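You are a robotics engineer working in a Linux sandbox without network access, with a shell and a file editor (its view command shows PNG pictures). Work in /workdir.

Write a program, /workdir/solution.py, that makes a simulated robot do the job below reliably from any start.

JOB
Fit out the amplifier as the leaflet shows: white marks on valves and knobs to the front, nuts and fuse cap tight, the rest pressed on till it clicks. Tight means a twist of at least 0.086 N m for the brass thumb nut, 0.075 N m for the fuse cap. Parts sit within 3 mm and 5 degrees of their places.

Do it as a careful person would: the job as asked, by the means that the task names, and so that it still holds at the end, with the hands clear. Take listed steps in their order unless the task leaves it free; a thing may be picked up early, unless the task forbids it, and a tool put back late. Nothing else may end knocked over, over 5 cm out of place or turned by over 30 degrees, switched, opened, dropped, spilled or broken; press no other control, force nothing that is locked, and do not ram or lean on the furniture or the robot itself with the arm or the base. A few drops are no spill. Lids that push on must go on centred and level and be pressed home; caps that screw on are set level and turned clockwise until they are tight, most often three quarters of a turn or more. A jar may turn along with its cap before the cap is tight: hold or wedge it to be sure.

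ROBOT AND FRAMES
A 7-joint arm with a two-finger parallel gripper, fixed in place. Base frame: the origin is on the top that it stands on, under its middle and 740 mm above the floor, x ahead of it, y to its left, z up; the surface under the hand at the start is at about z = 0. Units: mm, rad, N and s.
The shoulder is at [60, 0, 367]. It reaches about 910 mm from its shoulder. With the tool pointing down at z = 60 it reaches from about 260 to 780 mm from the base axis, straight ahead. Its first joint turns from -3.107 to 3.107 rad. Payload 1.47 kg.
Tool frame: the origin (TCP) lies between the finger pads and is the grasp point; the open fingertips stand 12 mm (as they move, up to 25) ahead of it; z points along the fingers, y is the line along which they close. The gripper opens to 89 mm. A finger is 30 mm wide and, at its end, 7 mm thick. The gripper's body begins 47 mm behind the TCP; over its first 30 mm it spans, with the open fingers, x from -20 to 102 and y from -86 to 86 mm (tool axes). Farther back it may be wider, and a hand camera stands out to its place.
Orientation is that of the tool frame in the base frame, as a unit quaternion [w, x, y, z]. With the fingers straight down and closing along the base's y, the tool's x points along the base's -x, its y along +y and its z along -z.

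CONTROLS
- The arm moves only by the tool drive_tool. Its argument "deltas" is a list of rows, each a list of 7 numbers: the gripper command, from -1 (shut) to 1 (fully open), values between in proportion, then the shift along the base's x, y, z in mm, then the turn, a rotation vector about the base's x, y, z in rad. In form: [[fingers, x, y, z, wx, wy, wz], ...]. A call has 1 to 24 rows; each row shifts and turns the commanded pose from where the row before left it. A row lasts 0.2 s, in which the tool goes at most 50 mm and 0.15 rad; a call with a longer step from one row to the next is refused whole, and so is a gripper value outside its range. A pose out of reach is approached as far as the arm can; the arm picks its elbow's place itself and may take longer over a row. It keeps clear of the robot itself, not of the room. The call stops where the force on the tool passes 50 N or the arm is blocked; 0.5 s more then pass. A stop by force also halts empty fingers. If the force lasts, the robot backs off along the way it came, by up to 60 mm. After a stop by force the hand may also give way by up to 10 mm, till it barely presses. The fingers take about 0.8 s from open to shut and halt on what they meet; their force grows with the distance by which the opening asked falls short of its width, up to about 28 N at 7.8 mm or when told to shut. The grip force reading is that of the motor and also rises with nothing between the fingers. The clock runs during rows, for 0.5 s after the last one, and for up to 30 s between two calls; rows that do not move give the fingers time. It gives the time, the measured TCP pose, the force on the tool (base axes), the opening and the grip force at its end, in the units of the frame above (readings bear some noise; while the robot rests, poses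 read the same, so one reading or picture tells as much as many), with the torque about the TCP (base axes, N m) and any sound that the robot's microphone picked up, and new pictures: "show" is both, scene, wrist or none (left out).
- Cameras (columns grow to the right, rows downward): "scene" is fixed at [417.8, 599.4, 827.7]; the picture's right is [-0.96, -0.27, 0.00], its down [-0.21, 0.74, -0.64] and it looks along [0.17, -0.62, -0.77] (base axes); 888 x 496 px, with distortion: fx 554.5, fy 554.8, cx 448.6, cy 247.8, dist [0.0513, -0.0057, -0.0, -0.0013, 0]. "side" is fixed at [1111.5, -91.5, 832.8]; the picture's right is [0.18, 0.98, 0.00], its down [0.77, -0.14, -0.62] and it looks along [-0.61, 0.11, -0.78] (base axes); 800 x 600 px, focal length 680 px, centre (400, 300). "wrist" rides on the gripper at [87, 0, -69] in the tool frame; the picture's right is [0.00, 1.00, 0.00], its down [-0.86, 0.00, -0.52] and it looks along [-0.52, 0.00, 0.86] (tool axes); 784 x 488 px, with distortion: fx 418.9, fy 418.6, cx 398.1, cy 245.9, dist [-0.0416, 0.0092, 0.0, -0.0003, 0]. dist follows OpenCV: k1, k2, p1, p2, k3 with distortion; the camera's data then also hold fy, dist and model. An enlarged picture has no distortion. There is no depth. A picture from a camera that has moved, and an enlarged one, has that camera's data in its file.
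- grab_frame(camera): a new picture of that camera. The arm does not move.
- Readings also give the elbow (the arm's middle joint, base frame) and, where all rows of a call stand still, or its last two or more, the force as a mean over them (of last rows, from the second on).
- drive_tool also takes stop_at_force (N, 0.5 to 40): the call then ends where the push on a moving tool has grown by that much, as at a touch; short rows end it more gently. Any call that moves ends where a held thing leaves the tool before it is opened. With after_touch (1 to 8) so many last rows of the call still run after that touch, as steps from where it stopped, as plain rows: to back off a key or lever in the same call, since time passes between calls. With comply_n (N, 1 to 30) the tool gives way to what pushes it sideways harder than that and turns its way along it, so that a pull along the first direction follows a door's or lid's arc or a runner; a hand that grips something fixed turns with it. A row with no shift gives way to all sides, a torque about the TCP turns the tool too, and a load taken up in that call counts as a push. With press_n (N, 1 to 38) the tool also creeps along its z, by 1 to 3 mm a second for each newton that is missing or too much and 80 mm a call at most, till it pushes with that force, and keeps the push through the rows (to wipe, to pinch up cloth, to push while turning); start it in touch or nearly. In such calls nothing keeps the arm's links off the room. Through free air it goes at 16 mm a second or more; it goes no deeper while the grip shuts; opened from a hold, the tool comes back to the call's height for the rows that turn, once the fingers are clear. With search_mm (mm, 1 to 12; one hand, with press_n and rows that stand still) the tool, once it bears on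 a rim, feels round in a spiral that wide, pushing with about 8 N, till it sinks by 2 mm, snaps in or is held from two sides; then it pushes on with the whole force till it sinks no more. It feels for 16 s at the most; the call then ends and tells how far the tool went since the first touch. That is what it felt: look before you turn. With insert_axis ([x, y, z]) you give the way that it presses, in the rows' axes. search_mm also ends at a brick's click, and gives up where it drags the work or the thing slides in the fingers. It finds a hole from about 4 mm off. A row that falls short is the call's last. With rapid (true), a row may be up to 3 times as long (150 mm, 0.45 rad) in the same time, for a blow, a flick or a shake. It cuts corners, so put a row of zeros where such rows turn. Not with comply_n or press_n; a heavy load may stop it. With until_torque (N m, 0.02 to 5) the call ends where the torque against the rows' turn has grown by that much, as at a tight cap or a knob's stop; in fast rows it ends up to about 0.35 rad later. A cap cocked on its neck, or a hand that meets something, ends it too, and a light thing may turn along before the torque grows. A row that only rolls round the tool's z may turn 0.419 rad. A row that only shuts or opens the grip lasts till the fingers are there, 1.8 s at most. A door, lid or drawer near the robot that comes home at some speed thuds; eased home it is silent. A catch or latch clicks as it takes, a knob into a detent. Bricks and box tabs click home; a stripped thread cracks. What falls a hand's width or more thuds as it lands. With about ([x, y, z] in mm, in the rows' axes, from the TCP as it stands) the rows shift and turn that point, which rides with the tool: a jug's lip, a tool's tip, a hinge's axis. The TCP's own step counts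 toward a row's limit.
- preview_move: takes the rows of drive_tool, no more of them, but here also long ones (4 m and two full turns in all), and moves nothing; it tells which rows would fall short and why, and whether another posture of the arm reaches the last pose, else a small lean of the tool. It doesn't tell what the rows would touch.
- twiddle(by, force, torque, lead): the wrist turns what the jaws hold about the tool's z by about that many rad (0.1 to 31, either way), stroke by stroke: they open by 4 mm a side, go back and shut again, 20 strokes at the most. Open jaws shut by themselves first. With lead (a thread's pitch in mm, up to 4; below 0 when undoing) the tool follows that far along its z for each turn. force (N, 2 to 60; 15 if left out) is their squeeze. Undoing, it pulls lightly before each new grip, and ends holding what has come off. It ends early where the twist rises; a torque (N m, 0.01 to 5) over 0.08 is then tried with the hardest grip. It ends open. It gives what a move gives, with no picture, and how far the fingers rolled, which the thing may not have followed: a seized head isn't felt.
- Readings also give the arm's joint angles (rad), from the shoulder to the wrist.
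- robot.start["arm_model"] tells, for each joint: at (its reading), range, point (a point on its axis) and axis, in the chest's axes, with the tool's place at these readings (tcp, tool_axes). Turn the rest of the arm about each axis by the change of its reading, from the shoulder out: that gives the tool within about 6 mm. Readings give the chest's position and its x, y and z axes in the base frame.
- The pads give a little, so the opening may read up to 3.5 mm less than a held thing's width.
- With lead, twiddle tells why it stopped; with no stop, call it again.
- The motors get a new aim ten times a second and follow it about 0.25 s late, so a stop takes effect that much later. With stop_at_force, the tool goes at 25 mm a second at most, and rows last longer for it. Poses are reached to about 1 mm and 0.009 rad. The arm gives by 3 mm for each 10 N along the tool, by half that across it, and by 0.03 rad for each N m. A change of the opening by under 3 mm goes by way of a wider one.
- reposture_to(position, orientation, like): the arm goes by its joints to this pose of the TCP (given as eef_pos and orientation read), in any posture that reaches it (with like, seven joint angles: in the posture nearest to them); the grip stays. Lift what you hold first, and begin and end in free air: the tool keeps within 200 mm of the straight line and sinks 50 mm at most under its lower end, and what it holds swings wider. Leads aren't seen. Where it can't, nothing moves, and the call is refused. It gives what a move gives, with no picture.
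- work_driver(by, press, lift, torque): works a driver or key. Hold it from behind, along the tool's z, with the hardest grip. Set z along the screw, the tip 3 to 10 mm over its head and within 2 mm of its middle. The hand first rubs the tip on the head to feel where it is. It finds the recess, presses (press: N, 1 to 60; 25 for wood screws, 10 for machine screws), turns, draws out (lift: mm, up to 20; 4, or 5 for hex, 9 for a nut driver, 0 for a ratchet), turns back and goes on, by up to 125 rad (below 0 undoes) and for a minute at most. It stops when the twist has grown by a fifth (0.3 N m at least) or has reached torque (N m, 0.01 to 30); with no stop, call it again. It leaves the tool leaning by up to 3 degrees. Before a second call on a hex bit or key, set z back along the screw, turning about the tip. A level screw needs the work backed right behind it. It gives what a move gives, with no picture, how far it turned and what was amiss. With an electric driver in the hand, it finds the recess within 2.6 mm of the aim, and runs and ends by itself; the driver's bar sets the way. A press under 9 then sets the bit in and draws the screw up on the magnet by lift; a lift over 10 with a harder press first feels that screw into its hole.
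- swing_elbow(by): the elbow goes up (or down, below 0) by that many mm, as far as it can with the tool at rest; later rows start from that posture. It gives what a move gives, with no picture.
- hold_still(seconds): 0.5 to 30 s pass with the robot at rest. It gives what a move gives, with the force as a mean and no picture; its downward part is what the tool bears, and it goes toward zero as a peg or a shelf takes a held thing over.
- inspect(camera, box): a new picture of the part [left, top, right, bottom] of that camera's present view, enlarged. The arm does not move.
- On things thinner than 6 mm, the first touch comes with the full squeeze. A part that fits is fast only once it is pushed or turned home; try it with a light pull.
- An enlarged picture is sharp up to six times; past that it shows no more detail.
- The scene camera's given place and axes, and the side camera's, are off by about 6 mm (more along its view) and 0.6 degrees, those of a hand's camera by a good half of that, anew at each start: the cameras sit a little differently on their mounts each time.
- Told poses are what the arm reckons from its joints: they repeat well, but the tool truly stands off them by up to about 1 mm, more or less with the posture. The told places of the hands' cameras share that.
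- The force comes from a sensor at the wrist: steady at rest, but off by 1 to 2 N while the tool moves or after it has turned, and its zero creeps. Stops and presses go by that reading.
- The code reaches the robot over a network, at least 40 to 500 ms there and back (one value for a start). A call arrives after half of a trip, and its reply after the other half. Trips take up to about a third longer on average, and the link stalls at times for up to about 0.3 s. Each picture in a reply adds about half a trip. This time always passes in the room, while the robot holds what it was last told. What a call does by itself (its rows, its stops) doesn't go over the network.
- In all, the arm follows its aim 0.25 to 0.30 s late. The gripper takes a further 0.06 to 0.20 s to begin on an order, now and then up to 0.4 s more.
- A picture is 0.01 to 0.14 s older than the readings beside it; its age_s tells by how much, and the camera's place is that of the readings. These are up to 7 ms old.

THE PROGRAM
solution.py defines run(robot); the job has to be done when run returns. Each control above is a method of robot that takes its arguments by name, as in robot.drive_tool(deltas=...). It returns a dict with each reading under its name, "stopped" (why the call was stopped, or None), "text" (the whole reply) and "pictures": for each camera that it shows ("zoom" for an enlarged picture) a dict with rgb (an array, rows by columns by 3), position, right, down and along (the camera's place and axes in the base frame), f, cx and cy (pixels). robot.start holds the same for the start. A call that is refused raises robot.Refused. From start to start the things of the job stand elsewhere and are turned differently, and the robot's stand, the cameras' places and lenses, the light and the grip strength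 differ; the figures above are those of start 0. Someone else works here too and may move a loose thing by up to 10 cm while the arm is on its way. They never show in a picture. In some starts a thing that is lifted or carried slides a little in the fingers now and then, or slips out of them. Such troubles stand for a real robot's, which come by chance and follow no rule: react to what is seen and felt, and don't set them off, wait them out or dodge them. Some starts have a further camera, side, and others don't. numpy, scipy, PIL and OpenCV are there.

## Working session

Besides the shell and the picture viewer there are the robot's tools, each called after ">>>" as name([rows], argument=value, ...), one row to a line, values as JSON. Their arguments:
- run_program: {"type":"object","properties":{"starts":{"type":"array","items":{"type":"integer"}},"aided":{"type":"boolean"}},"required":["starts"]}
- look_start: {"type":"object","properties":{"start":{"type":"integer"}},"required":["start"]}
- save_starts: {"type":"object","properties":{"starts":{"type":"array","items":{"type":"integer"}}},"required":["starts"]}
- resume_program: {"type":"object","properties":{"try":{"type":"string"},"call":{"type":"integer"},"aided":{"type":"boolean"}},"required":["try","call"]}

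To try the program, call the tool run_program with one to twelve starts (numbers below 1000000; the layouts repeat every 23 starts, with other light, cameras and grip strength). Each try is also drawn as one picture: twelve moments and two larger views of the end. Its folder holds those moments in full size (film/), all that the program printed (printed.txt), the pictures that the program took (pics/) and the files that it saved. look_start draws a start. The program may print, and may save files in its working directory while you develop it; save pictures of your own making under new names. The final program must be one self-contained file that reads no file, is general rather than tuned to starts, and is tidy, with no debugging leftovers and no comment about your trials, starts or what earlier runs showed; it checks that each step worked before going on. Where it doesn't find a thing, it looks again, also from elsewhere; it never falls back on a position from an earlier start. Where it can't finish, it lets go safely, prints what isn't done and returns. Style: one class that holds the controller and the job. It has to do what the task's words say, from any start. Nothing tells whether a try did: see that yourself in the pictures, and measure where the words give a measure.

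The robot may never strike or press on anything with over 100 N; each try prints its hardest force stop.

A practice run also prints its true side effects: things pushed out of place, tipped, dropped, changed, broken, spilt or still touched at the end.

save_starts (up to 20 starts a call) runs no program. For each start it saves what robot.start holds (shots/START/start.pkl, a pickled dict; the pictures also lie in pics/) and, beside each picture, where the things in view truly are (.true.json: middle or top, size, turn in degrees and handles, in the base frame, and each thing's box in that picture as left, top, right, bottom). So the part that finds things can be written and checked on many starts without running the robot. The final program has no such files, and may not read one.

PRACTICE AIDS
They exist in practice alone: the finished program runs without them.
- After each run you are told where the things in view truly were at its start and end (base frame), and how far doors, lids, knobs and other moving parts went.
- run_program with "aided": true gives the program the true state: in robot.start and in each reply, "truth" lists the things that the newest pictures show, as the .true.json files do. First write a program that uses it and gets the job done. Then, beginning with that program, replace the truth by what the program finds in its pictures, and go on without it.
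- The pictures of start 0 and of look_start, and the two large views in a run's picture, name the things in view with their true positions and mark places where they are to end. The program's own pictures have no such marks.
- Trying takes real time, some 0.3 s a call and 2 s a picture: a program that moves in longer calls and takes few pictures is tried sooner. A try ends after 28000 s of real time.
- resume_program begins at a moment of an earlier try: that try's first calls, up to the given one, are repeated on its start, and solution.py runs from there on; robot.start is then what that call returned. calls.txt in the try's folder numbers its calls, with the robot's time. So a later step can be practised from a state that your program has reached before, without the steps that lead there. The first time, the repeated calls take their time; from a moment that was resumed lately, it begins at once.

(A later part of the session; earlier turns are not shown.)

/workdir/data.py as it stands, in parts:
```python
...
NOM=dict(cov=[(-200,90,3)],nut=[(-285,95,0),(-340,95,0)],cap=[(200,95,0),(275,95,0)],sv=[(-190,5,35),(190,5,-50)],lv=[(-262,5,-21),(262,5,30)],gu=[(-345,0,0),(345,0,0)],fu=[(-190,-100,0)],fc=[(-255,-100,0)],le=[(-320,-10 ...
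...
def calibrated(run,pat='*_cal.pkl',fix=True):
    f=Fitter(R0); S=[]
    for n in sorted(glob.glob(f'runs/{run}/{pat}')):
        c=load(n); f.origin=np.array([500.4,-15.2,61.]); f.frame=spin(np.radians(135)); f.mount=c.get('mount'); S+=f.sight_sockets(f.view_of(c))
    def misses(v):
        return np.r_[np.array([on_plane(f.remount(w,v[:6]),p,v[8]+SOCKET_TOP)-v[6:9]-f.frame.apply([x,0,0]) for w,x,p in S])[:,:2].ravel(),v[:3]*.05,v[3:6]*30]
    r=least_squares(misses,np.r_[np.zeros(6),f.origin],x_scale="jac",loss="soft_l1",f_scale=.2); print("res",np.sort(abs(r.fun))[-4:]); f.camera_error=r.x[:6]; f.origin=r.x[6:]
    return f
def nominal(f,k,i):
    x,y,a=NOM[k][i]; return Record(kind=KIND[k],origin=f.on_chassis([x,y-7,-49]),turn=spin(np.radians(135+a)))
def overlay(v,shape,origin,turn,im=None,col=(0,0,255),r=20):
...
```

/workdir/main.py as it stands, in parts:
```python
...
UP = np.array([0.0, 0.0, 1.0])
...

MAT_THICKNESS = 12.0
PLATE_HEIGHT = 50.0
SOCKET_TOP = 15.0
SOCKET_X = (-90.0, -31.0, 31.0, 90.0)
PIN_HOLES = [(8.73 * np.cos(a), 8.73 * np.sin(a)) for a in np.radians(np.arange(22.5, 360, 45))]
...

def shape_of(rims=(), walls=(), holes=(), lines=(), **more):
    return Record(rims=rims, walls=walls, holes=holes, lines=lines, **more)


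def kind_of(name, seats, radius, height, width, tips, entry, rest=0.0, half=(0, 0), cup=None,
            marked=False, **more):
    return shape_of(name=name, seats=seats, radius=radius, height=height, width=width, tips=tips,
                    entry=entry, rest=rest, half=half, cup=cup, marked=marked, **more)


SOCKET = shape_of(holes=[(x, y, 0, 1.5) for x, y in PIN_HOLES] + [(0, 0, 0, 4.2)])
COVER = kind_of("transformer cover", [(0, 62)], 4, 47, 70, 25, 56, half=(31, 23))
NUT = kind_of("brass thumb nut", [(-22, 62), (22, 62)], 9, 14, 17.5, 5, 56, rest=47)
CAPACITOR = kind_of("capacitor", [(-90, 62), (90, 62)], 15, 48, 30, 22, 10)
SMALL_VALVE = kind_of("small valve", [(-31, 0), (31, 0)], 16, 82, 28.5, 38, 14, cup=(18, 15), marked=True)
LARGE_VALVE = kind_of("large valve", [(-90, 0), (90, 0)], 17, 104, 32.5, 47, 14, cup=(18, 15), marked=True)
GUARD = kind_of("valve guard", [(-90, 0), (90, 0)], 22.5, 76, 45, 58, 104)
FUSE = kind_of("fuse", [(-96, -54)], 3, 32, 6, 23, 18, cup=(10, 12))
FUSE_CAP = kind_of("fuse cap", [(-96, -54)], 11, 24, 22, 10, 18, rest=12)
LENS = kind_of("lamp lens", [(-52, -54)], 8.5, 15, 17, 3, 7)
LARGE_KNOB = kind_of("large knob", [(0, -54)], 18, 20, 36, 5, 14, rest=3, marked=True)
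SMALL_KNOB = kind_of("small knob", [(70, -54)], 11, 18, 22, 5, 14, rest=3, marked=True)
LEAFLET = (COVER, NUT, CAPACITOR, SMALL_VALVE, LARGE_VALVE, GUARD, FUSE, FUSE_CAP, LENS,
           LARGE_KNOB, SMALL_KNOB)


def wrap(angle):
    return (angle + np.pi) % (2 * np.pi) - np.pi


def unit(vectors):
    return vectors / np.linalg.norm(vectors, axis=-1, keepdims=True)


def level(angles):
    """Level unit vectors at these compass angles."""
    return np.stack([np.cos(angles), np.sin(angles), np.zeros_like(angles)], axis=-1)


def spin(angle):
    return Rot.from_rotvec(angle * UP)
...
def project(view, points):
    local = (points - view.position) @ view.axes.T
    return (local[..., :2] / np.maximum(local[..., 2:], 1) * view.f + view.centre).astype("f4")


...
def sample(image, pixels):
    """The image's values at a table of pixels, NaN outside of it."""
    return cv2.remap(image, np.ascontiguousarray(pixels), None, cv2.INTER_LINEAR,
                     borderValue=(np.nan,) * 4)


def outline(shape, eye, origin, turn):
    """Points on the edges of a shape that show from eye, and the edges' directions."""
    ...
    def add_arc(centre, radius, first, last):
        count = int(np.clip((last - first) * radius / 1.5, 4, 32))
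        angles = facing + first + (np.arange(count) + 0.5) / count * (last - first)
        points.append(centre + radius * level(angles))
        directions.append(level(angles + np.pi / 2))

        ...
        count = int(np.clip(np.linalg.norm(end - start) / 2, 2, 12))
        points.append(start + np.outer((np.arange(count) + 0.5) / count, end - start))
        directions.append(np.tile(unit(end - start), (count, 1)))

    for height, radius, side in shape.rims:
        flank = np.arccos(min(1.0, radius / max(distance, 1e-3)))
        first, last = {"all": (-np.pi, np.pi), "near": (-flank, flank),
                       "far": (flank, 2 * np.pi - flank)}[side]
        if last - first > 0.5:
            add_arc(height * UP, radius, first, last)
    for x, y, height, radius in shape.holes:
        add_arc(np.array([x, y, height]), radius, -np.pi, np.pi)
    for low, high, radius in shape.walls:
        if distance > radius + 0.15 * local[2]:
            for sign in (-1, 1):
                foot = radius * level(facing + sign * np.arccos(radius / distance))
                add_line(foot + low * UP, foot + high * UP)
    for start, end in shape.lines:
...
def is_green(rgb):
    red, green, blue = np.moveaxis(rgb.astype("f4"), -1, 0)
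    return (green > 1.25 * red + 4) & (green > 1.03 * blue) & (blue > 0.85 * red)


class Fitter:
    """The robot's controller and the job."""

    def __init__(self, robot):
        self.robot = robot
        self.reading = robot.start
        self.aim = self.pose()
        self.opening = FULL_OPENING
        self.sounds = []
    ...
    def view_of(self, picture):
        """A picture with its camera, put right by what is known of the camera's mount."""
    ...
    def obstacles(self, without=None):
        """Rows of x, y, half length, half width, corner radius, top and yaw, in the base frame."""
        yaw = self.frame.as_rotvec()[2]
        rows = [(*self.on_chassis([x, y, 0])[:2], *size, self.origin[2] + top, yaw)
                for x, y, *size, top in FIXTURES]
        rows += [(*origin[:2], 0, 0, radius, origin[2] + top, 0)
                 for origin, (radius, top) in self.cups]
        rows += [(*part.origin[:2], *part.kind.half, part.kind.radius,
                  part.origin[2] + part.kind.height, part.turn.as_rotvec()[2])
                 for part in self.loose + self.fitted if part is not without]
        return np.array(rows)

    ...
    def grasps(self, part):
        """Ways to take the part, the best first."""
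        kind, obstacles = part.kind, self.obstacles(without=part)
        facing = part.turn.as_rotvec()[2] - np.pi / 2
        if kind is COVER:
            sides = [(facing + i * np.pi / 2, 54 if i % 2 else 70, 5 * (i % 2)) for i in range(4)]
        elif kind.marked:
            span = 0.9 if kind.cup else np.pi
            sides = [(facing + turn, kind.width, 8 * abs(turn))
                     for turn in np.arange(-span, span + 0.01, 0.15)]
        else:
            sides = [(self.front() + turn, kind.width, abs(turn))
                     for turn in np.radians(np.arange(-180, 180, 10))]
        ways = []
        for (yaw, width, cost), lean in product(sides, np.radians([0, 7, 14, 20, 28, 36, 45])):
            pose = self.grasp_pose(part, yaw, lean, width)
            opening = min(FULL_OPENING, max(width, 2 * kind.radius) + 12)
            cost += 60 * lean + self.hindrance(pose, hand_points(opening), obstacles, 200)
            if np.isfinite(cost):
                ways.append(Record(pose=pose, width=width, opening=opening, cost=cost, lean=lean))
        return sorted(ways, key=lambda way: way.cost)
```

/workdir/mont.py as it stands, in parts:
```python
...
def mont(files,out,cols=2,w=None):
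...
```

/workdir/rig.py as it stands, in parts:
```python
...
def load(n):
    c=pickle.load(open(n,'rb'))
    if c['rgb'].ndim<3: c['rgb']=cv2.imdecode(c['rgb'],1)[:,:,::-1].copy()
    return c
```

View /workdir/start0/pics/000_scene.png

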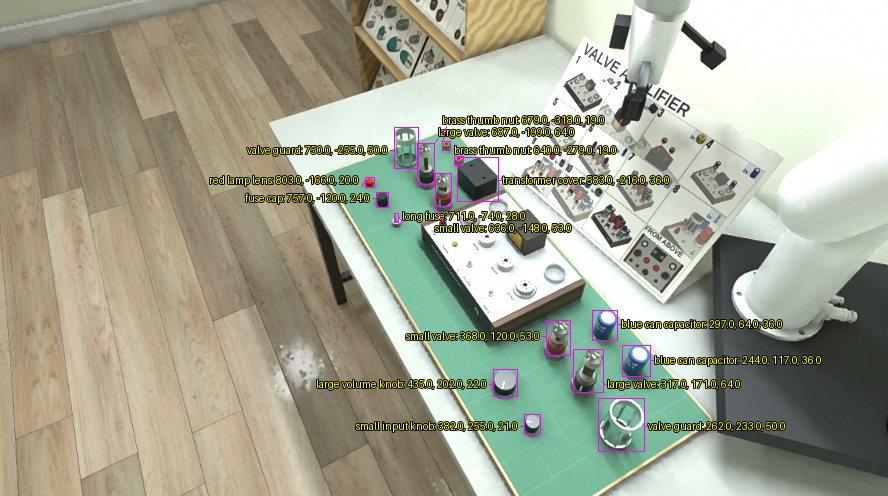

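View /workdir/start0/pics/000_side.png

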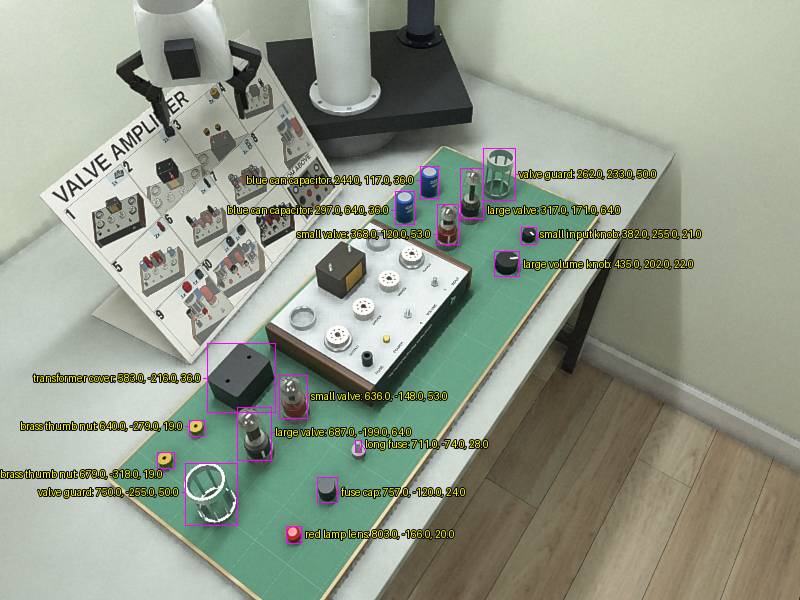

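```bash
cd /workdir && cat runs/014_start1/printed.txt | head -80; cat t10.py; cat mont.py
```

```text
16 things at start
namespace(position=array([ 86.6,   0.1, -68.6]), f=418.9, axes=array([[ 0.  ,  1.  ,  0.  ],
       [-0.86,  0.  , -0.52],
       [-0.52,  0.  ,  0.86]]), centre=array([398.1, 245.9]), size=array([784, 488]))
[504.41 -18.84  62.  ] 44.88743476267865 [-0.576, -0.778, 0.454, 2.698, 0.565, 0.679, -0.417]
BA 22 0.12405606729490057 [-3.87  0.67  0.91] [ 0.51 -0.16  0.25] [500.41 -15.29  60.65] 45.170597955282865
t 33.8 36.02993559837341
340 False 535.9145869618374 [0.447, -0.986, 0.005, 2.925, -0.274, 0.929, 0.791] -0.09104492814846976
170 False 490.12664736507224 [0.464, -0.974, -0.033, 2.929, -0.297, 0.89, 0.689] 0.6878230140651218
-170 True 204.23992253261946 [1.253, -0.806, -1.627, 2.026, -0.372, 0.89, -1.052] 1.2096655077367524
-340 True 41.44758583919622 [1.888, -1.072, -1.97, 1.108, -0.449, 1.237, -1.176] 1.2969998468378918
transformer cover [-200.07   84.12  -48.65] yaw 48 lean 0 cost 1.3 True [1.962, -0.81, -2.194, 1.787, -0.789, 0.972, -0.737] 1.23 52.5
brass thumb nut [-284.91   88.61  -48.65] yaw 25 lean 0 cost 2.1 True [2.147, -0.97, -2.316, 1.367, -0.738, 1.122, -0.506] 0.89 58.4
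brass thumb nut [-340.06   88.78  -48.65] yaw 45 lean 0 cost 1.6 True [2.288, -1.182, -2.295, 0.929, -0.798, 1.309, -0.974] 1.26 64.7
capacitor [200.16  87.17 -48.65] yaw 45 lean 0 cost 0.5 True [0.93, -0.588, -0.85, 2.985, -0.705, 0.702, -0.04] 0.52 75.8
capacitor [275.12  86.95 -48.65] yaw 75 lean 0 cost 1.1 True [1.101, -0.716, -0.763, 3.075, -0.719, 0.768, -0.276] 0.75 81.9
small valve [-189.72   -1.47  -48.65] yaw 97 lean 0 cost 4.0 True [2.129, -0.927, -2.135, 1.632, -0.864, 1.087, -1.452] 1.95 91.2
small valve [189.29  -2.6  -48.65] yaw -5 lean 0 cost 1.7 True [1.309, -0.206, -0.993, 2.726, -0.321, 0.559, 0.688] -0.46 99.9
large valve [-261.84   -1.26  -48.65] yaw 24 lean 0 cost 1.7 True [2.327, -1.009, -2.323, 1.278, -0.738, 1.155, -0.367] 0.73 108.9
large valve [261.42  -2.82 -48.65] yaw 75 lean 0 cost 1.7 True [1.611, -0.4, -1.131, 2.777, -0.625, 0.646, -0.271] 0.72 118.4
valve guard [-346.     -5.96  -48.65] yaw -15 lean 7 cost 11.2 True [2.503, -1.178, -2.496, 0.86, -0.639, 1.131, 0.129] 0.1 128.9
valve guard [344.13  -8.01 -48.65] yaw 95 lean 0 cost 0.9 True [1.82, -0.347, -1.066, 2.791, -0.552, 0.599, -0.408] 0.8 138.6
fuse [-190.74 -106.83  -48.65] yaw 45 lean 0 cost 0.0 True [2.552, -0.977, -2.389, 1.293, -0.679, 1.129, -0.56] 0.9 147.5
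fuse cap [-255.79 -106.64  -48.65] yaw 45 lean 0 cost 4.1 True [2.688, -1.194, -2.436, 0.815, -0.674, 1.306, -0.73] 0.96 153.7
lamp lens [-320.84 -106.44  -48.65] yaw -5 lean 14 cost 20.7 True [2.627, -1.175, -2.515, 0.897, -0.634, 0.974, 0.087] 0.14 160.8
large knob [ 199.58 -107.99  -48.65] yaw 85 lean 0 cost 0.8 True [2.384, -0.492, -1.901, 2.36, -0.719, 0.747, -0.476] 1.0 170.4
small knob [ 274.54 -108.21  -48.65] yaw 20 lean 0 cost 1.0 True [2.662, -0.267, -2.019, 2.443, -0.419, 0.618, 0.618] -0.31 177.9
done 182.7 185.86518716812134 []
from t9 import *
import sys
M['sv']=shape_of(rims=[(0,18,'near'),(15.3,16,'near'),(34,16,'near'),(35,14.2,'near'),(44,11.3,'near'),(63.3,11.8,'near'),(76,12,'near'),(76,12.5,'far')],walls=[(17,31,16)])
M['lv']=shape_of(rims=[(0,18,'near'),(15.3,16,'near'),(34,16,'near'),(35,14.2,'near'),(44,11.3,'near'),(83.4,11.8,'near'),(97.5,11.5,'near'),(98,12,'far')],walls=[(17,31,16)])
M['gu']=shape_of(rims=[(76,22.2,'all'),(76,19.9,'all'),(9,22.2,'near'),(9,19.9,'near'),(61,22.2,'near'),(61,19.9,'far')],walls=[(62,75,22.2)])
M['fu']=shape_of(rims=[(32,2.3,'all'),(12,9,'all'),(12,4.2,'near'),(0,9,'near'),(25.5,3,'near')],walls=[(13,25,2.9),(1,11,9)])
M['nut']=shape_of(rims=[(14,8.38,'all'),(14,2.7,'all'),(3,8.8,'near')],walls=[(4,13,8.9)])
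M['cap']=shape_of(rims=[(48,10.7,'all'),(47,14.9,'far'),(1.3,15,'near')],walls=[(3,45,14.9)])
M['fc']=shape_of(rims=[(24,10,'far'),(23,10.8,'near'),(0.4,10.8,'near')],walls=[(1,23,10.9)])
M['le']=shape_of(rims=[(15,5,'all'),(11.5,8.45,'all'),(0,8.45,'near')],walls=[(1,11,8.45)])
M['lk']=shape_of(rims=[(20,17,'far'),(19,17.7,'near'),(0.6,17.8,'near')],walls=[(1,19,17.9)])
M['sk']=shape_of(rims=[(18,10,'far'),(17,10.8,'near'),(0.5,10.8,'near')],walls=[(1,17,10.85)])
F={s:calibrated(f'014_start{s}') for s in(1,2,3,8)}; F[0]=calibrated('007_start0','c??z.pkl'); print({s:F[s].origin for s in F})
def views(k):
    V=[]
    for s in (1,2,3,8):
        for w in('wide','hover'):
            N=sorted(glob.glob(f'runs/014_start{s}/*_{k}_{w}.pkl'))
            if s==2 and k=='cov': continue
            for i,n in enumerate(N): V.append((F[s].view_of(load(n)),nominal(F[s],k,i),w))
    for pat,i in (('007_start0/R?_%s',-1),('011_start0/L1_%s',0),('005_start0/left_%s',0),('005_start0/right_%s',-1),('01[01]_start0/%s0',-1),('008_start0/%s0',0)):
        for n in glob.glob('runs/'+pat%k+'.pkl'):
            if 'fu0' in n or 'R1_cap' in n: continue
            if 'nut0' in n and '008' not in n: continue
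            V.append((F[0].view_of(load(n)),nominal(F[0],k,0 if k in('nut','cap') else i),n[-10:-4]))
    return V
def refine(sh,V,anchor=0,free_z=True):
    E=[('rims',i) for i in range(len(sh.rims))]+[('walls',i) for i in range(len(sh.walls))]
    sh.rims=[list(r) for r in sh.rims]; sh.walls=[list(r) for r in sh.walls]
    O0=[p.origin.copy() for v,p,_ in V]
    for v,p,_ in V: p.origin=fit_pose(sh,[v],p.origin,p.turn,[2,2,.01,0,0,0],reaches=(2,1.5,1))[0]
    n=2*len(E)+3*len(V)
    for reach in (1.2,1,.8,.6,.5,.4,.4):
        A=[];b=[];W=[];T=[]
        for j,(v,p,_) in enumerate(V):
            for e,(t,i) in enumerate(E):
                try: P,D=outline(shape_of(**{t:[getattr(sh,t)[i]]}),v.position,p.origin,p.turn)
                except ValueError: continue
                off,N,w=edge_offsets(v,P,D,reach); a=np.zeros((len(P),n)); a[:,2*e]=N[:,2]*(t=='rims'); a[:,2*e+1]=(N*unit((P-p.origin)*[1,1,0])).sum(1); a[:,2*len(E)+3*j:][:,:3]=N
                A.append(a); b.append(np.where(w>0,off,0)); W.append(w); T+=[e]*len(P)
        A=np.vstack(A); b=np.hstack(b); W=np.hstack(W); T=np.array(T); x=np.zeros(n)
        K=np.r_[np.full(2*len(E),.5),np.tile([1,1,1],len(V))*1.]; K[2*anchor]=1e6; m=np.r_[np.zeros(2*len(E)),np.ravel([p.origin-o for (v,p,_),o in zip(V,O0)])]
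        for it in range(6):
            r=b-A@x; w=W/(1+(3*r/reach)**2)**2/.3**2; x=np.linalg.solve((A.T*w)@A+np.diag(K),(A.T*w)@b-K*m)
        for e,(t,i) in enumerate(E):
            if t=='rims': sh.rims[i][0]+=x[2*e]; sh.rims[i][1]+=x[2*e+1]
            else: sh.walls[i][2]+=x[2*e+1]
        for j,(v,p,_) in enumerate(V): p.origin=p.origin+x[2*len(E)+3*j:][:3]
    for e,(t,i) in enumerate(E): print('  ',t,[round(float(q),2) if not isinstance(q,str) else q for q in getattr(sh,t)[i]],'inl %.2f'%np.mean(W[T==e]*(abs(r[T==e])<.2)),'w %.2f'%W[T==e].mean())
    d=np.array([p.origin-o for (v,p,_),o in zip(V,O0)]); print('   shift',d.mean(0),d.std(0))
if __name__=='__main__':
    ims=[]
    for k in sys.argv[1:]:
        print(k); V=views(k); refine(M[k],V,anchor=4 if k in('sv','lv') else 0)
        ims+=[shown(v,p,M[k],384) for v,p,_ in [V[0],V[len(V)//2],V[-4],V[-2],V[-1]]]
    mont(ims,'view/a.png',5)
import sys,cv2,numpy as np,glob
def mont(files,out,cols=2,w=None):
    I=[cv2.imread(f) if isinstance(f,str) else f for f in files]
    if w: I=[cv2.resize(i,(w,int(i.shape[0]*w/i.shape[1])),interpolation=cv2.INTER_AREA) for i in I]
    h=max(i.shape[0] for i in I); W=max(i.shape[1] for i in I)
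    J=[]
    for i,f in zip(I,files):
        j=np.zeros((h,W,3),np.uint8); j[:i.shape[0],:i.shape[1]]=i
        if isinstance(f,str): cv2.putText(j,f.split('/')[-1][:-4],(4,16),0,0.55,(0,255,255),1,cv2.LINE_AA)
        J.append(j)
    while len(J)%cols: J.append(J[0]*0)
    cv2.imwrite(out,np.vstack([np.hstack(J[k:k+cols]) for k in range(0,len(J),cols)]))
if __name__=='__main__':
    mont(sys.argv[4:],sys.argv[1],int(sys.argv[2]),int(sys.argv[3]) or None)
```

```bash
cd /workdir && cat > t11.py <<'E'
from data import *
ims=[]
for s in (1,3):
    for n in sorted(glob.glob(f'runs/014_start{s}/*survey*.pkl')):
        c=load(n); print(n,c['rgb'].shape,c['f'],c['p'],c['opening']); ims.append(c['rgb'][:,:,::-1].copy())
mont(ims,'view/a.png',2,784)
E
python3 t11.py
```

```text
runs/014_start1/009_survey340.pkl (488, 784, 3) 436.2 [325.0, 82.3, 310.2] 88.7
runs/014_start1/010_survey170.pkl (488, 784, 3) 426.6 [331.2, 84.6, 309.8] 88.7
runs/014_start1/011_survey-170.pkl (488, 784, 3) 594.0 [540.7, -216.0, 306.5] 88.7
runs/014_start1/012_survey-340.pkl (488, 784, 3) 596.0 [661.5, -334.8, 307.0] 88.7
runs/014_start3/009_survey340.pkl (488, 784, 3) 430.4 [320.7, 83.8, 308.2] 88.8
runs/014_start3/010_survey170.pkl (488, 784, 3) 429.4 [328.9, 87.6, 312.5] 88.8
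runs/014_start3/011_survey-170.pkl (488, 784, 3) 594.0 [540.4, -217.3, 307.4] 88.8
runs/014_start3/012_survey-340.pkl (488, 784, 3) 598.1 [661.0, -336.2, 307.8] 88.8
```

View /workdir/view/a.png

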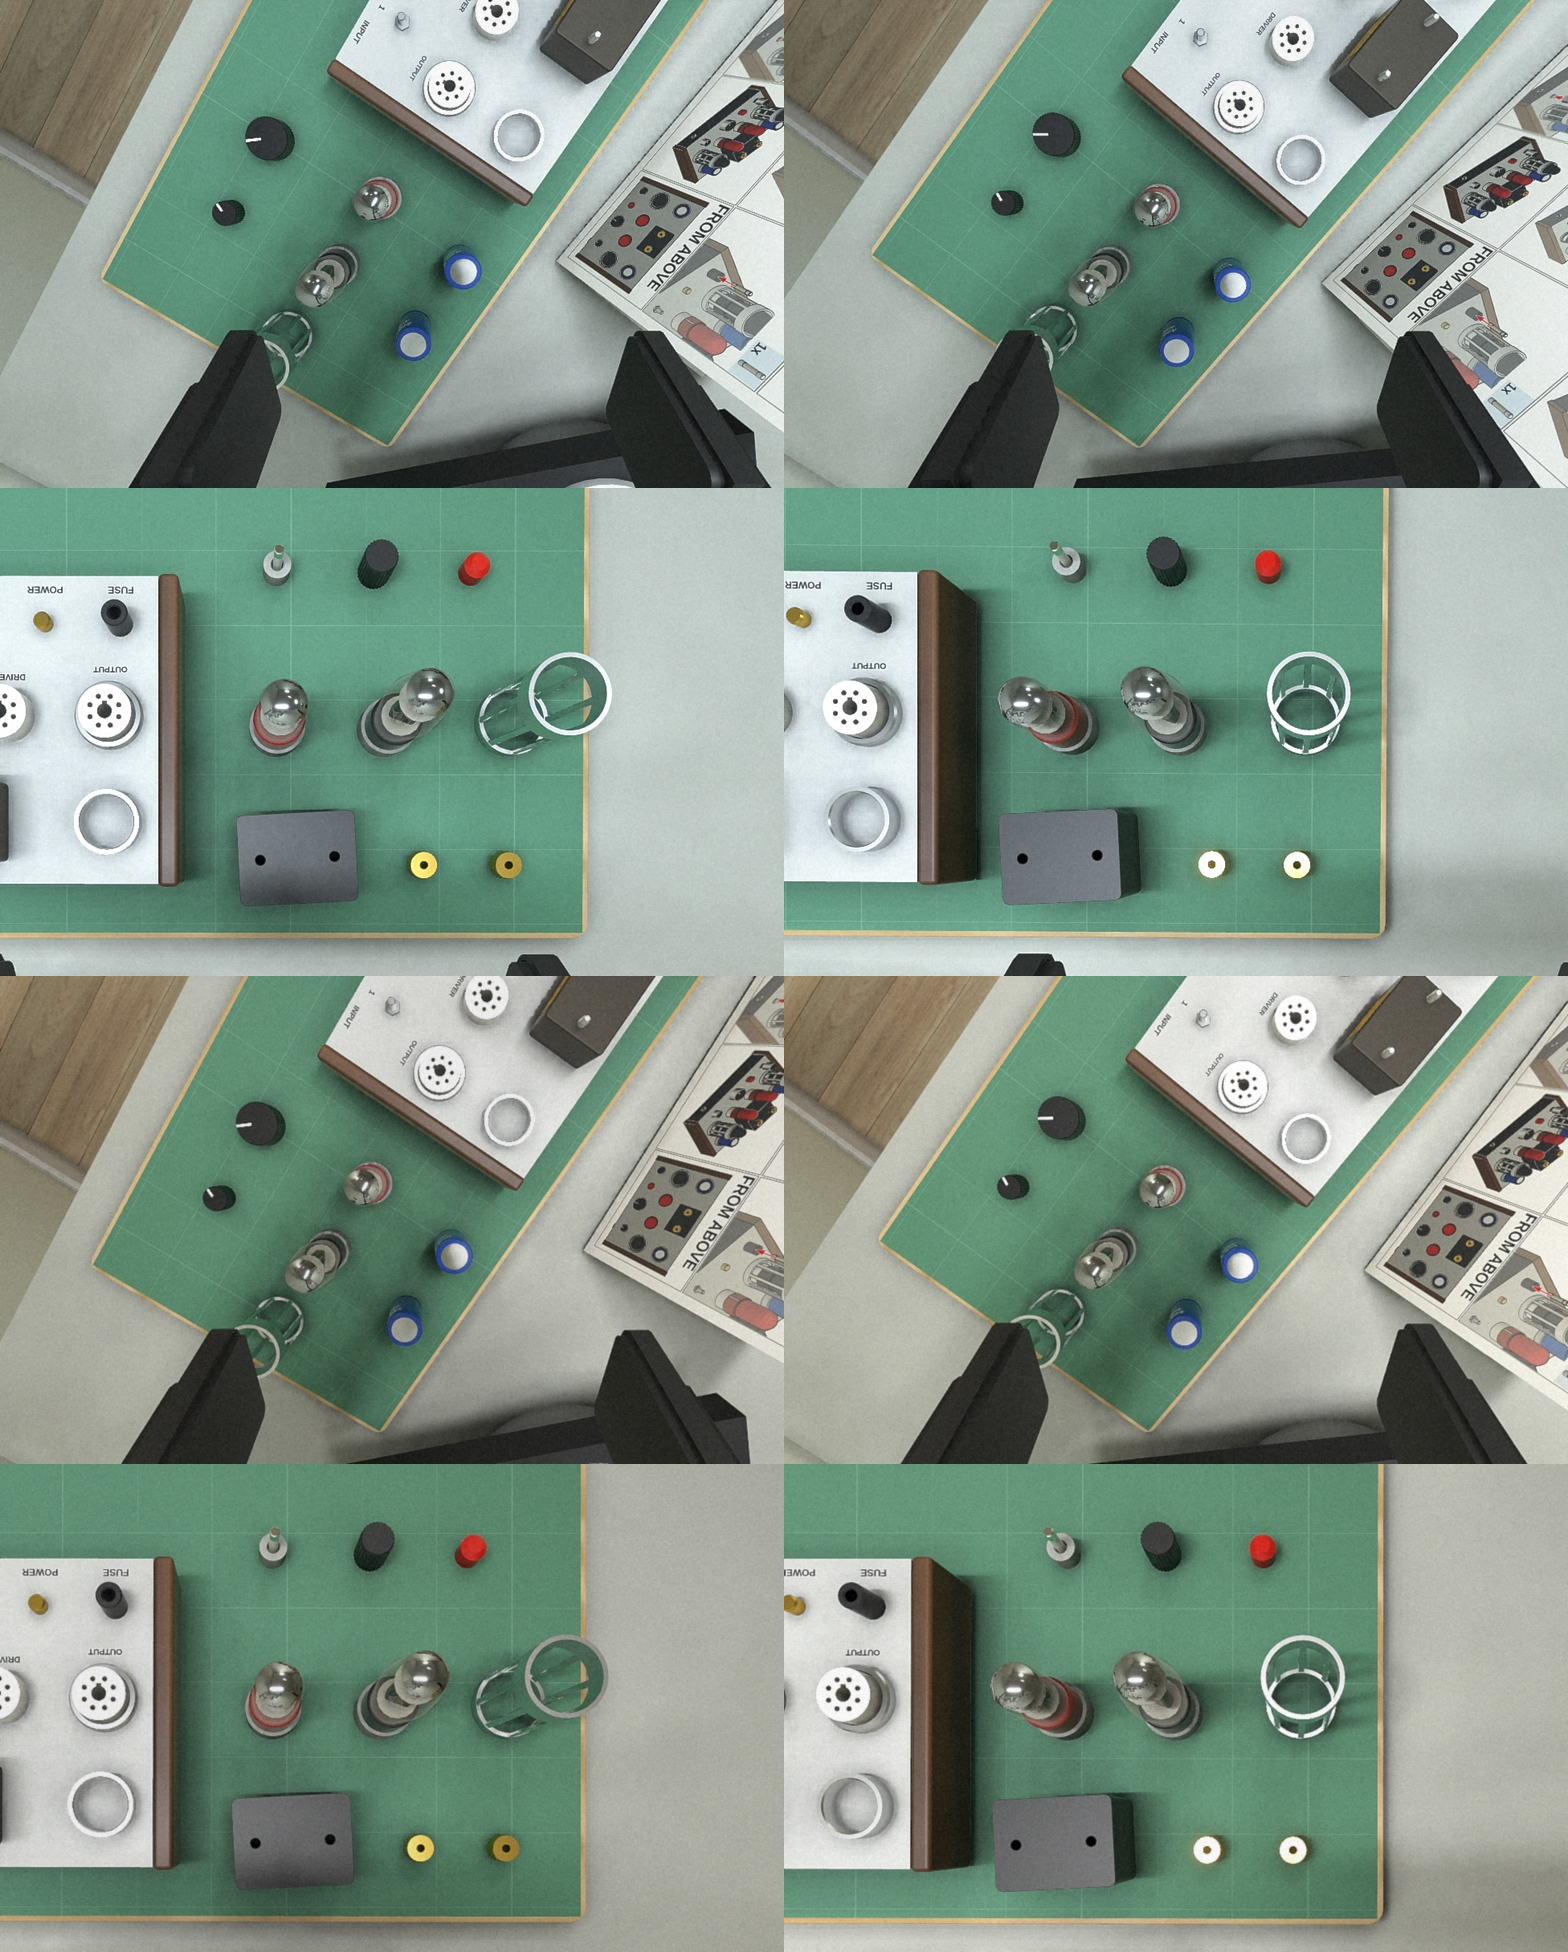

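```bash
cd /workdir && cp main.py src/main_v0.py && python3 - <<'E'
s=open('main.py').read()
a=s.index('def shape_of'); b=s.index('def wrap')
new='''def shape_of(rims=(), walls=(), holes=(), lines=(), **more):
    """Edges: rims (z, radius, side), walls (z, z, radius), holes (x, y, z, radius) and lines."""
    return Record(rims=rims, walls=walls, holes=holes, lines=lines, **more)


def kind_of(name, seats, radius, height, width, tips, entry, rest=0.0, half=(0, 0), cup=None,
            mark=None, thread=None, **more):
    """A kind of part.

    width is what the pads span with the fingertips at the height tips. Its foot meets the
    seat at the height entry over the plate and ends at rest. tints are rims of a known colour.
    """
    return shape_of(name=name, seats=seats, radius=radius, height=height, width=width, tips=tips,
                    entry=entry, rest=rest, half=half, cup=cup, mark=mark, thread=thread, **more)


def valve(colour, dome):
    return dict(rims=[(15.6, 15.9, "near"), (33.9, 15.95, "near"), (34.9, 14, "near"),
                      (44, 11.85, "near"), (dome - 14, 11.85, "near"), (dome, 12.3, "all")],
                walls=[(17, 31, 15.9)], mark=((0, -16, 19), (0, -16, 31)),
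                tints=[(colour, 25, 16, "near"), (colour, 34, 15, "near"), ("grey", dome, 6, "all")],
                cup=Record(radius=18, top=15, rims=[(0, 17.9, "near")], walls=[]))


def knurled(radius, top):
    return dict(rims=[(top - 0.6, radius + 0.65, "far"), (top, radius, "near"),
                      (0.4, radius + 0.85, "near")], walls=[(1, top - 1, radius + 0.87)],
                tints=[("black", top, radius - 2, "all")])


SOCKET = shape_of(holes=[(x, y, 0, 1.5) for x, y in PIN_HOLES] + [(0, 0, 0, 4.2)])
COVER = kind_of("transformer cover", [(0, 62)], 4, 47, 70, 25, 56, half=(31, 23),
                holes=[(x, 0, 47, 2.9) for x in (-22, 22)], tints=[("black", 47, 14, "all")],
                lines=[((-30, y, 47), (30, y, 47)) for y in (-27, 27)]
                + [((x, -22, 47), (x, 22, 47)) for x in (-35, 35)])
NUT = kind_of("brass thumb nut", [(-22, 62), (22, 62)], 9, 14, 17.5, 5, 56, rest=47,
              rims=[(14, 8.38, "all"), (14, 2.72, "all"), (4.4, 8.87, "near")],
              walls=[(5, 13, 8.95)], tints=[("brass", 14, 5.5, "all")],
              thread=Record(pitch=0.8, tight=0.086, aim=0.135))
CAPACITOR = kind_of("capacitor", [(-90, 62), (90, 62)], 15, 48, 30, 22, 10,
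                    rims=[(48, 10.7, "all"), (47, 14.9, "far"), (1.4, 15, "near")],
                    walls=[(3, 45, 14.9)], tints=[("blue", 47.5, 12.8, "all")])
SMALL_VALVE = kind_of("small valve", [(-31, 0), (31, 0)], 16, 82, 28.5, 38, 14, **valve("red", 76.3))
LARGE_VALVE = kind_of("large valve", [(-90, 0), (90, 0)], 17, 104, 32.5, 47, 14, **valve("black", 97.3))
GUARD = kind_of("valve guard", [(-90, 0), (90, 0)], 22.5, 76, 45, 58, 104,
                rims=[(76, 22.4, "all"), (76, 19.83, "all"), (9.35, 22.4, "near"),
                      (62, 22.4, "near"), (62, 19.83, "far")],
                walls=[(62, 75, 22.4)], tints=[("grey", 76, 21.1, "all")])
FUSE = kind_of("fuse", [(-96, -54)], 3, 32, 6, 23, 18, rims=[(32, 2.5, "all"), (25.5, 3.05, "near")],
               walls=[(13, 25, 2.9)], tints=[("grey", 12, 6.7, "near")],
               cup=Record(radius=10, top=12, walls=[(1, 11, 8.9)],
                          rims=[(12, 8.95, "all"), (12, 4.4, "near"), (0, 8.9, "near")]))
FUSE_CAP = kind_of("fuse cap", [(-96, -54)], 11, 24, 22, 10, 18, rest=12, **knurled(10, 24),
                   thread=Record(pitch=1.5, tight=0.075, aim=0.16))
LENS = kind_of("lamp lens", [(-52, -54)], 8.5, 15, 17, 3, 7, walls=[(1, 11, 8.44)],
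               rims=[(15, 4.97, "all"), (11.5, 8.46, "all"), (0, 8.44, "near")],
               tints=[("red", 14, 5.5, "all")])
LARGE_KNOB = kind_of("large knob", [(0, -54)], 18, 20, 36, 5, 14, rest=3, **knurled(17, 20),
                     mark=((0, -5, 20), (0, -16, 20)))
SMALL_KNOB = kind_of("small knob", [(70, -54)], 11, 18, 22, 5, 14, rest=3, **knurled(10, 18),
                     mark=((0, -4, 18), (0, -9, 18)))
LEAFLET = (COVER, NUT, CAPACITOR, SMALL_VALVE, LARGE_VALVE, GUARD, FUSE, FUSE_CAP, LENS,
           LARGE_KNOB, SMALL_KNOB)


'''
s=s[:a]+new+s[b:]
s=s.replace("SOCKET_TOP = 15.0","SOCKET_TOP = 14.3").replace("kind.marked","kind.mark")
a=s.index('class Fitter')
new='''def standing(kind):
    """The shape of a loose part, with the cup that it stands in."""
    if kind.cup:
        return shape_of(rims=kind.rims + kind.cup.rims, walls=kind.walls + kind.cup.walls)
    return kind


def digest(view, point):
    """The picture at 1.5 pixels to the mm round point, as edge directions and colours."""
    scale = min(1.0, 1.5 * np.linalg.norm(point - view.position) / view.f)
    rgb = cv2.resize(view.rgb, None, fx=scale, fy=scale, interpolation=cv2.INTER_AREA).astype("f4")
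    mat = is_green(rgb)
    if mat.mean() > 0.05:
        rgb *= MAT_COLOUR / np.median(rgb[mat], axis=0)
    smooth = cv2.GaussianBlur(rgb, (0, 0), 0.8)
    down, across = np.gradient(smooth, axis=(0, 1))
    tensor = np.dstack([down ** 2 - across ** 2, -2 * across * down]).reshape(*mat.shape, 2, 3)
    power = cv2.GaussianBlur((down ** 2 + across ** 2).sum(axis=2), (0, 0), 1.5)
    edges = cv2.GaussianBlur(tensor.sum(axis=3), (0, 0), 1.5) / (power + 40)[..., None]
    red, green, blue = np.moveaxis(smooth, 2, 0) + 8
    grey = smooth.max(axis=2) + 8 < 1.3 * (smooth.min(axis=2) + 12)
    colours = {"grey": grey & (green > 70), "black": grey & (green < 135),
               "red": red > 1.3 * green, "blue": (blue > 1.25 * green) & (blue > 1.4 * red),
               "brass": (red > 1.25 * blue) & (green > 1.15 * blue) | (red > 235) & (green > 225)}
    return Record(position=view.position, axes=view.axes, f=view.f * scale, edges=edges,
                  centre=(view.centre + 0.5) * scale - 0.5,
                  colours={name: mask.astype("f4") for name, mask in colours.items()})


def resemblance(kind, shape, digested, origin, turn, shifts):
    """How well the edges and the colours suit a part at origin plus each of shifts."""
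    def read(image, points):
        return np.nan_to_num(sample(image, project(digested, points + shifts[:, None])))

    points, directions = outline(shape, digested.position, origin, turn)
    dx, dy = unit(project(digested, points + directions) - project(digested, points)).T
    edges = (read(digested.edges, points) * np.c_[dx * dx - dy * dy, 2 * dx * dy]).sum(axis=2)
    colours = [read(digested.colours[colour],
                    outline(shape_of([rim]), digested.position, origin, turn)[0]).mean(axis=1)
               for colour, *rim in kind.tints]
    return edges.mean(axis=1), np.mean(colours, axis=0)


def find_mark(kind, view, origin, turn):
    """The turn about the part's axis that brings its white mark onto the picture's, and how
    plainly the mark shows."""
    angles = np.radians(np.arange(-180, 180, 1.0))
    stripe = np.linspace(*kind.mark, 6)
    spins = turn.as_matrix() @ Rot.from_rotvec(np.outer(angles, UP)).as_matrix()
    left, middle, right = (
        np.nan_to_num(sample(view.smooth, project(
            view, origin + (stripe + [x, 0, 0]) @ spins.transpose(0, 2, 1))).min(axis=2)).mean(axis=1)
        for x in (-2.6, 0, 2.6))
    contrast = (middle - np.maximum(left, right)) / (middle + 20)
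    if kind.cup:
        contrast *= -spins[:, :, 1] @ unit((view.position - origin) * [1, 1, 0]) > 0.45
    best = angles[contrast.argmax()]
    weights = np.maximum(contrast - contrast.max() / 2, 0) * (np.abs(wrap(angles - best)) < 0.5)
    return best + weights @ wrap(angles - best) / (weights.sum() + 1e-9), contrast.max()


'''
s=s[:a]+new+s[a:]
s=s.replace("MAT_THICKNESS = 12.0","MAT_COLOUR = np.array([90, 155, 122], \"f4\")\nMAT_THICKNESS = 12.0")
s=s.replace("""        if last - first > 0.5:
            add_arc(height * UP, radius, first, last)""","""        if last - first < 0.5:
            first, last = -np.pi, np.pi
        add_arc(height * UP, radius, first, last)""")
s=s.replace("for origin, (radius, top) in self.cups]","for origin, cup in self.cups]").replace("(*origin[:2], 0, 0, radius, origin[2] + top, 0)","(*origin[:2], 0, 0, cup.radius, origin[2] + cup.top, 0)")
open('main.py','w').write(s)
E
sed -i 's/f.on_chassis(\[x,y-7,-49\])/f.on_chassis([x,y-7,-50])/' data.py
cat > t12.py <<'E'
from data import *
import time
F={s:calibrated(f'014_start{s}') for s in(1,2,3,8)}
# true-hypothesis scores per view type, and cross-kind confusion
sh=np.array([[x,y,0] for x in np.arange(-2,2.1,1) for y in np.arange(-2,2.1,1)])
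for k in NOM:
  for i in range(len(NOM[k])):
    row=[];conf={}
    for s in (1,2,3,8):
        f=F[s]; p=nominal(f,k,i); N=glob.glob(f'runs/014_start{s}/*survey{"-" if NOM[k][i][0]<0 else ""}[0-9]*.pkl')
        N=sorted(N)+[sorted(glob.glob(f'runs/014_start{s}/*_{k}_{w}.pkl'))[i] for w in('wide','hover')]
        r=[]
        for j,n in enumerate(N):
            v=f.view_of(load(n)); d=digest(v,p.origin); e,c=resemblance(p.kind,standing(p.kind),d,p.origin,p.turn,sh); b=(e+c).argmax()
            m=find_mark(p.kind if p.kind.mark else SMALL_KNOB,v,p.origin+sh[b]+(6*UP if k=='fc' else 0),p.turn) if p.kind.mark or k=='fc' else None
            r.append('%.2f/%.2f'%(e[b],c[b])+(' m%4.0f %.2f'%(np.degrees(m[0]),m[1]) if m else ''))
        print(k,i,s,' | '.join(r))
E
python3 t12.py
```

```text
res [0.3  0.34 0.37 0.37]
res [0.33 0.35 0.39 0.41]
res [0.22 0.24 0.24 0.29]
res [0.22 0.22 0.23 0.31]
cov 0 1 0.74/1.00 | 0.74/0.93 | 0.80/1.00 | 0.84/1.00
cov 0 2 0.00/0.00 | 0.12/0.00 | 0.81/1.00 | -0.06/0.53
cov 0 3 0.72/0.91 | 0.74/0.89 | 0.80/1.00 | 0.82/1.00
cov 0 8 0.70/0.98 | 0.77/0.78 | 0.80/1.00 | 0.71/1.00
nut 0 1 0.87/1.00 | 0.89/1.00 | 0.81/1.00 | 0.77/1.00
nut 0 2 0.00/0.00 | 0.00/0.00 | 0.75/1.00 | 0.76/1.00
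nut 0 3 0.88/1.00 | 0.89/1.00 | 0.82/1.00 | 0.77/1.00
nut 0 8 0.88/1.00 | 0.88/0.00 | 0.81/1.00 | 0.76/1.00
nut 1 1 0.80/1.00 | 0.90/1.00 | 0.73/1.00 | 0.75/1.00
nut 1 2 0.00/0.00 | 0.00/0.00 | 0.73/1.00 | 0.76/1.00
nut 1 3 0.80/1.00 | 0.90/1.00 | 0.75/1.00 | 0.76/1.00
nut 1 8 0.81/1.00 | 0.90/0.00 | 0.75/1.00 | 0.76/1.00
cap 0 1 0.79/1.00 | 0.79/1.00 | 0.80/1.00 | 0.83/1.00
cap 0 2 0.80/1.00 | 0.78/1.00 | 0.79/1.00 | 0.82/0.99
cap 0 3 0.79/1.00 | 0.79/1.00 | 0.80/1.00 | 0.83/1.00
cap 0 8 0.80/1.00 | 0.80/1.00 | 0.80/1.00 | 0.83/0.96
cap 1 1 0.78/1.00 | 0.79/1.00 | 0.78/1.00 | 0.79/1.00
cap 1 2 0.78/0.99 | 0.76/1.00 | 0.79/1.00 | 0.80/1.00
cap 1 3 0.78/0.99 | 0.78/1.00 | 0.79/1.00 | 0.79/0.99
cap 1 8 0.78/1.00 | 0.78/1.00 | 0.78/1.00 | 0.78/1.00
sv 0 1 0.75/0.72 m 112 0.00 | 0.70/0.66 m -89 -0.00 | 0.71/0.67 m   0 0.45 | 0.74/0.60 m   0 0.49
sv 0 2 0.00/0.00 m-180 0.00 | 0.00/0.00 m-180 0.00 | 0.72/0.67 m   0 0.47 | 0.75/0.57 m   0 0.53
sv 0 3 0.76/0.68 m-166 -0.00 | 0.69/0.65 m -88 -0.00 | 0.72/0.70 m  -0 0.54 | 0.74/0.66 m  -1 0.60
sv 0 8 0.76/0.67 m-164 -0.00 | 0.69/0.65 m -87 -0.00 | 0.71/0.67 m  -1 0.50 | 0.73/0.61 m   0 0.55
sv 1 1 0.78/0.64 m  -8 0.01 | 0.75/0.54 m   4 0.02 | 0.69/0.66 m  -1 0.52 | 0.71/0.64 m  -1 0.57
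sv 1 2 0.80/0.64 m-136 0.02 | 0.79/0.58 m-180 -0.00 | 0.70/0.66 m  -1 0.48 | 0.71/0.59 m   0 0.56
sv 1 3 0.77/0.50 m -21 0.03 | 0.79/0.39 m-180 -0.00 | 0.70/0.73 m  -2 0.57 | 0.70/0.70 m   2 0.62
sv 1 8 0.77/0.57 m -13 0.01 | 0.77/0.53 m   2 0.02 | 0.70/0.67 m  -1 0.52 | 0.70/0.62 m  -1 0.59
lv 0 1 0.82/0.98 m-146 -0.00 | 0.72/0.99 m -87 0.01 | 0.72/0.80 m   0 0.62 | 0.67/0.77 m   2 0.63
lv 0 2 0.00/0.00 m-180 0.00 | 0.00/0.00 m-180 0.00 | 0.70/0.84 m  -0 0.60 | 0.71/0.79 m  -0 0.60
lv 0 3 0.82/0.98 m-145 -0.00 | 0.70/0.96 m -88 0.03 | 0.76/0.85 m  -0 0.66 | 0.78/0.77 m  -2 0.68
lv 0 8 0.83/0.99 m-146 -0.00 | 0.68/0.99 m-114 0.01 | 0.70/0.80 m  -0 0.62 | 0.72/0.68 m   1 0.62
lv 1 1 0.77/0.99 m -68 -0.00 | 0.78/1.00 m -63 -0.00 | 0.69/0.87 m  -0 0.63 | 0.70/0.74 m   0 0.65
lv 1 2 0.77/1.00 m -72 -0.00 | 0.77/0.99 m -72 -0.00 | 0.69/0.84 m  -1 0.62 | 0.71/0.76 m  -1 0.64
lv 1 3 0.77/1.00 m -70 -0.00 | 0.77/0.99 m -64 -0.00 | 0.69/0.87 m   1 0.63 | 0.66/0.81 m  -3 0.65
lv 1 8 0.77/1.00 m -70 -0.00 | 0.75/1.00 m -64 0.00 | 0.65/0.86 m  -1 0.62 | 0.68/0.75 m  -3 0.66
gu 0 1 0.71/1.00 | 0.84/0.99 | 0.71/1.00 | 0.70/1.00
gu 0 2 0.00/0.00 | 0.00/0.00 | 0.72/1.00 | 0.70/1.00
gu 0 3 0.66/1.00 | 0.84/0.99 | 0.71/1.00 | 0.68/1.00
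gu 0 8 0.68/1.00 | 0.82/1.00 | 0.72/1.00 | 0.69/1.00
gu 1 1 0.33/0.40 | 0.36/0.35 | 0.73/1.00 | 0.71/1.00
gu 1 2 0.36/0.53 | 0.28/0.33 | 0.75/1.00 | 0.73/1.00
gu 1 3 0.40/0.58 | 0.45/0.59 | 0.73/1.00 | 0.72/1.00
gu 1 8 0.43/0.56 | 0.42/0.53 | 0.74/1.00 | 0.73/1.00
fu 0 1 0.68/1.00 | 0.65/1.00 | 0.62/1.00 | 0.54/1.00
fu 0 2 0.00/0.00 | 0.00/0.00 | 0.60/1.00 | 0.51/1.00
fu 0 3 0.64/1.00 | 0.61/1.00 | 0.62/1.00 | 0.64/1.00
fu 0 8 0.65/1.00 | 0.62/1.00 | 0.60/1.00 | 0.51/1.00
fc 0 1 0.85/1.00 m  99 0.02 | 0.83/1.00 m 143 0.02 | 0.82/1.00 m  10 0.02 | 0.81/1.00 m   3 0.03
fc 0 2 0.00/0.00 m-180 0.00 | 0.00/0.00 m-180 0.00 | 0.80/1.00 m 148 0.01 | 0.80/1.00 m  85 0.01
fc 0 3 0.85/1.00 m 150 0.02 | 0.82/1.00 m-167 0.03 | 0.76/1.00 m -48 0.01 | 0.83/1.00 m-124 0.04
fc 0 8 0.84/1.00 m-179 0.01 | 0.82/1.00 m 160 0.02 | 0.81/1.00 m-149 0.01 | 0.82/1.00 m  10 0.00
le 0 1 0.79/1.00 | 0.79/1.00 | 0.77/1.00 | 0.81/1.00
le 0 2 0.00/0.00 | 0.00/0.00 | 0.77/1.00 | 0.80/1.00
le 0 3 0.79/1.00 | 0.79/1.00 | 0.77/1.00 | 0.79/1.00
le 0 8 0.79/1.00 | 0.78/1.00 | 0.77/1.00 | 0.80/1.00
lk 0 1 0.79/0.97 m   1 0.61 | 0.80/0.97 m  -1 0.59 | 0.69/0.50 m   6 0.38 | 0.85/0.97 m   1 0.54
lk 0 2 0.80/0.97 m   1 0.58 | 0.80/0.97 m   0 0.55 | 0.70/0.58 m   3 0.45 | 0.82/0.99 m   1 0.54
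lk 0 3 0.78/0.96 m   2 0.55 | 0.79/0.97 m   2 0.55 | 0.70/0.26 m   6 0.32 | 0.84/0.94 m   3 0.50
lk 0 8 0.78/0.97 m   1 0.58 | 0.79/0.97 m   2 0.57 | 0.69/0.55 m   6 0.38 | 0.84/1.00 m   0 0.57
sk 0 1 0.72/0.94 m   6 0.56 | 0.74/0.93 m   8 0.56 | 0.68/0.99 m  -6 0.70 | 0.78/0.99 m  -3 0.55
sk 0 2 0.73/0.95 m   9 0.53 | 0.72/0.94 m   8 0.52 | 0.66/0.96 m  -4 0.71 | 0.76/1.00 m  -1 0.52
sk 0 3 0.72/0.94 m   2 0.54 | 0.73/0.93 m   1 0.54 | 0.67/0.96 m   3 0.70 | 0.79/0.99 m  -2 0.50
sk 0 8 0.73/0.94 m   4 0.52 | 0.72/0.94 m   8 0.53 | 0.67/0.97 m   3 0.71 | 0.76/0.98 m  -6 0.55
```

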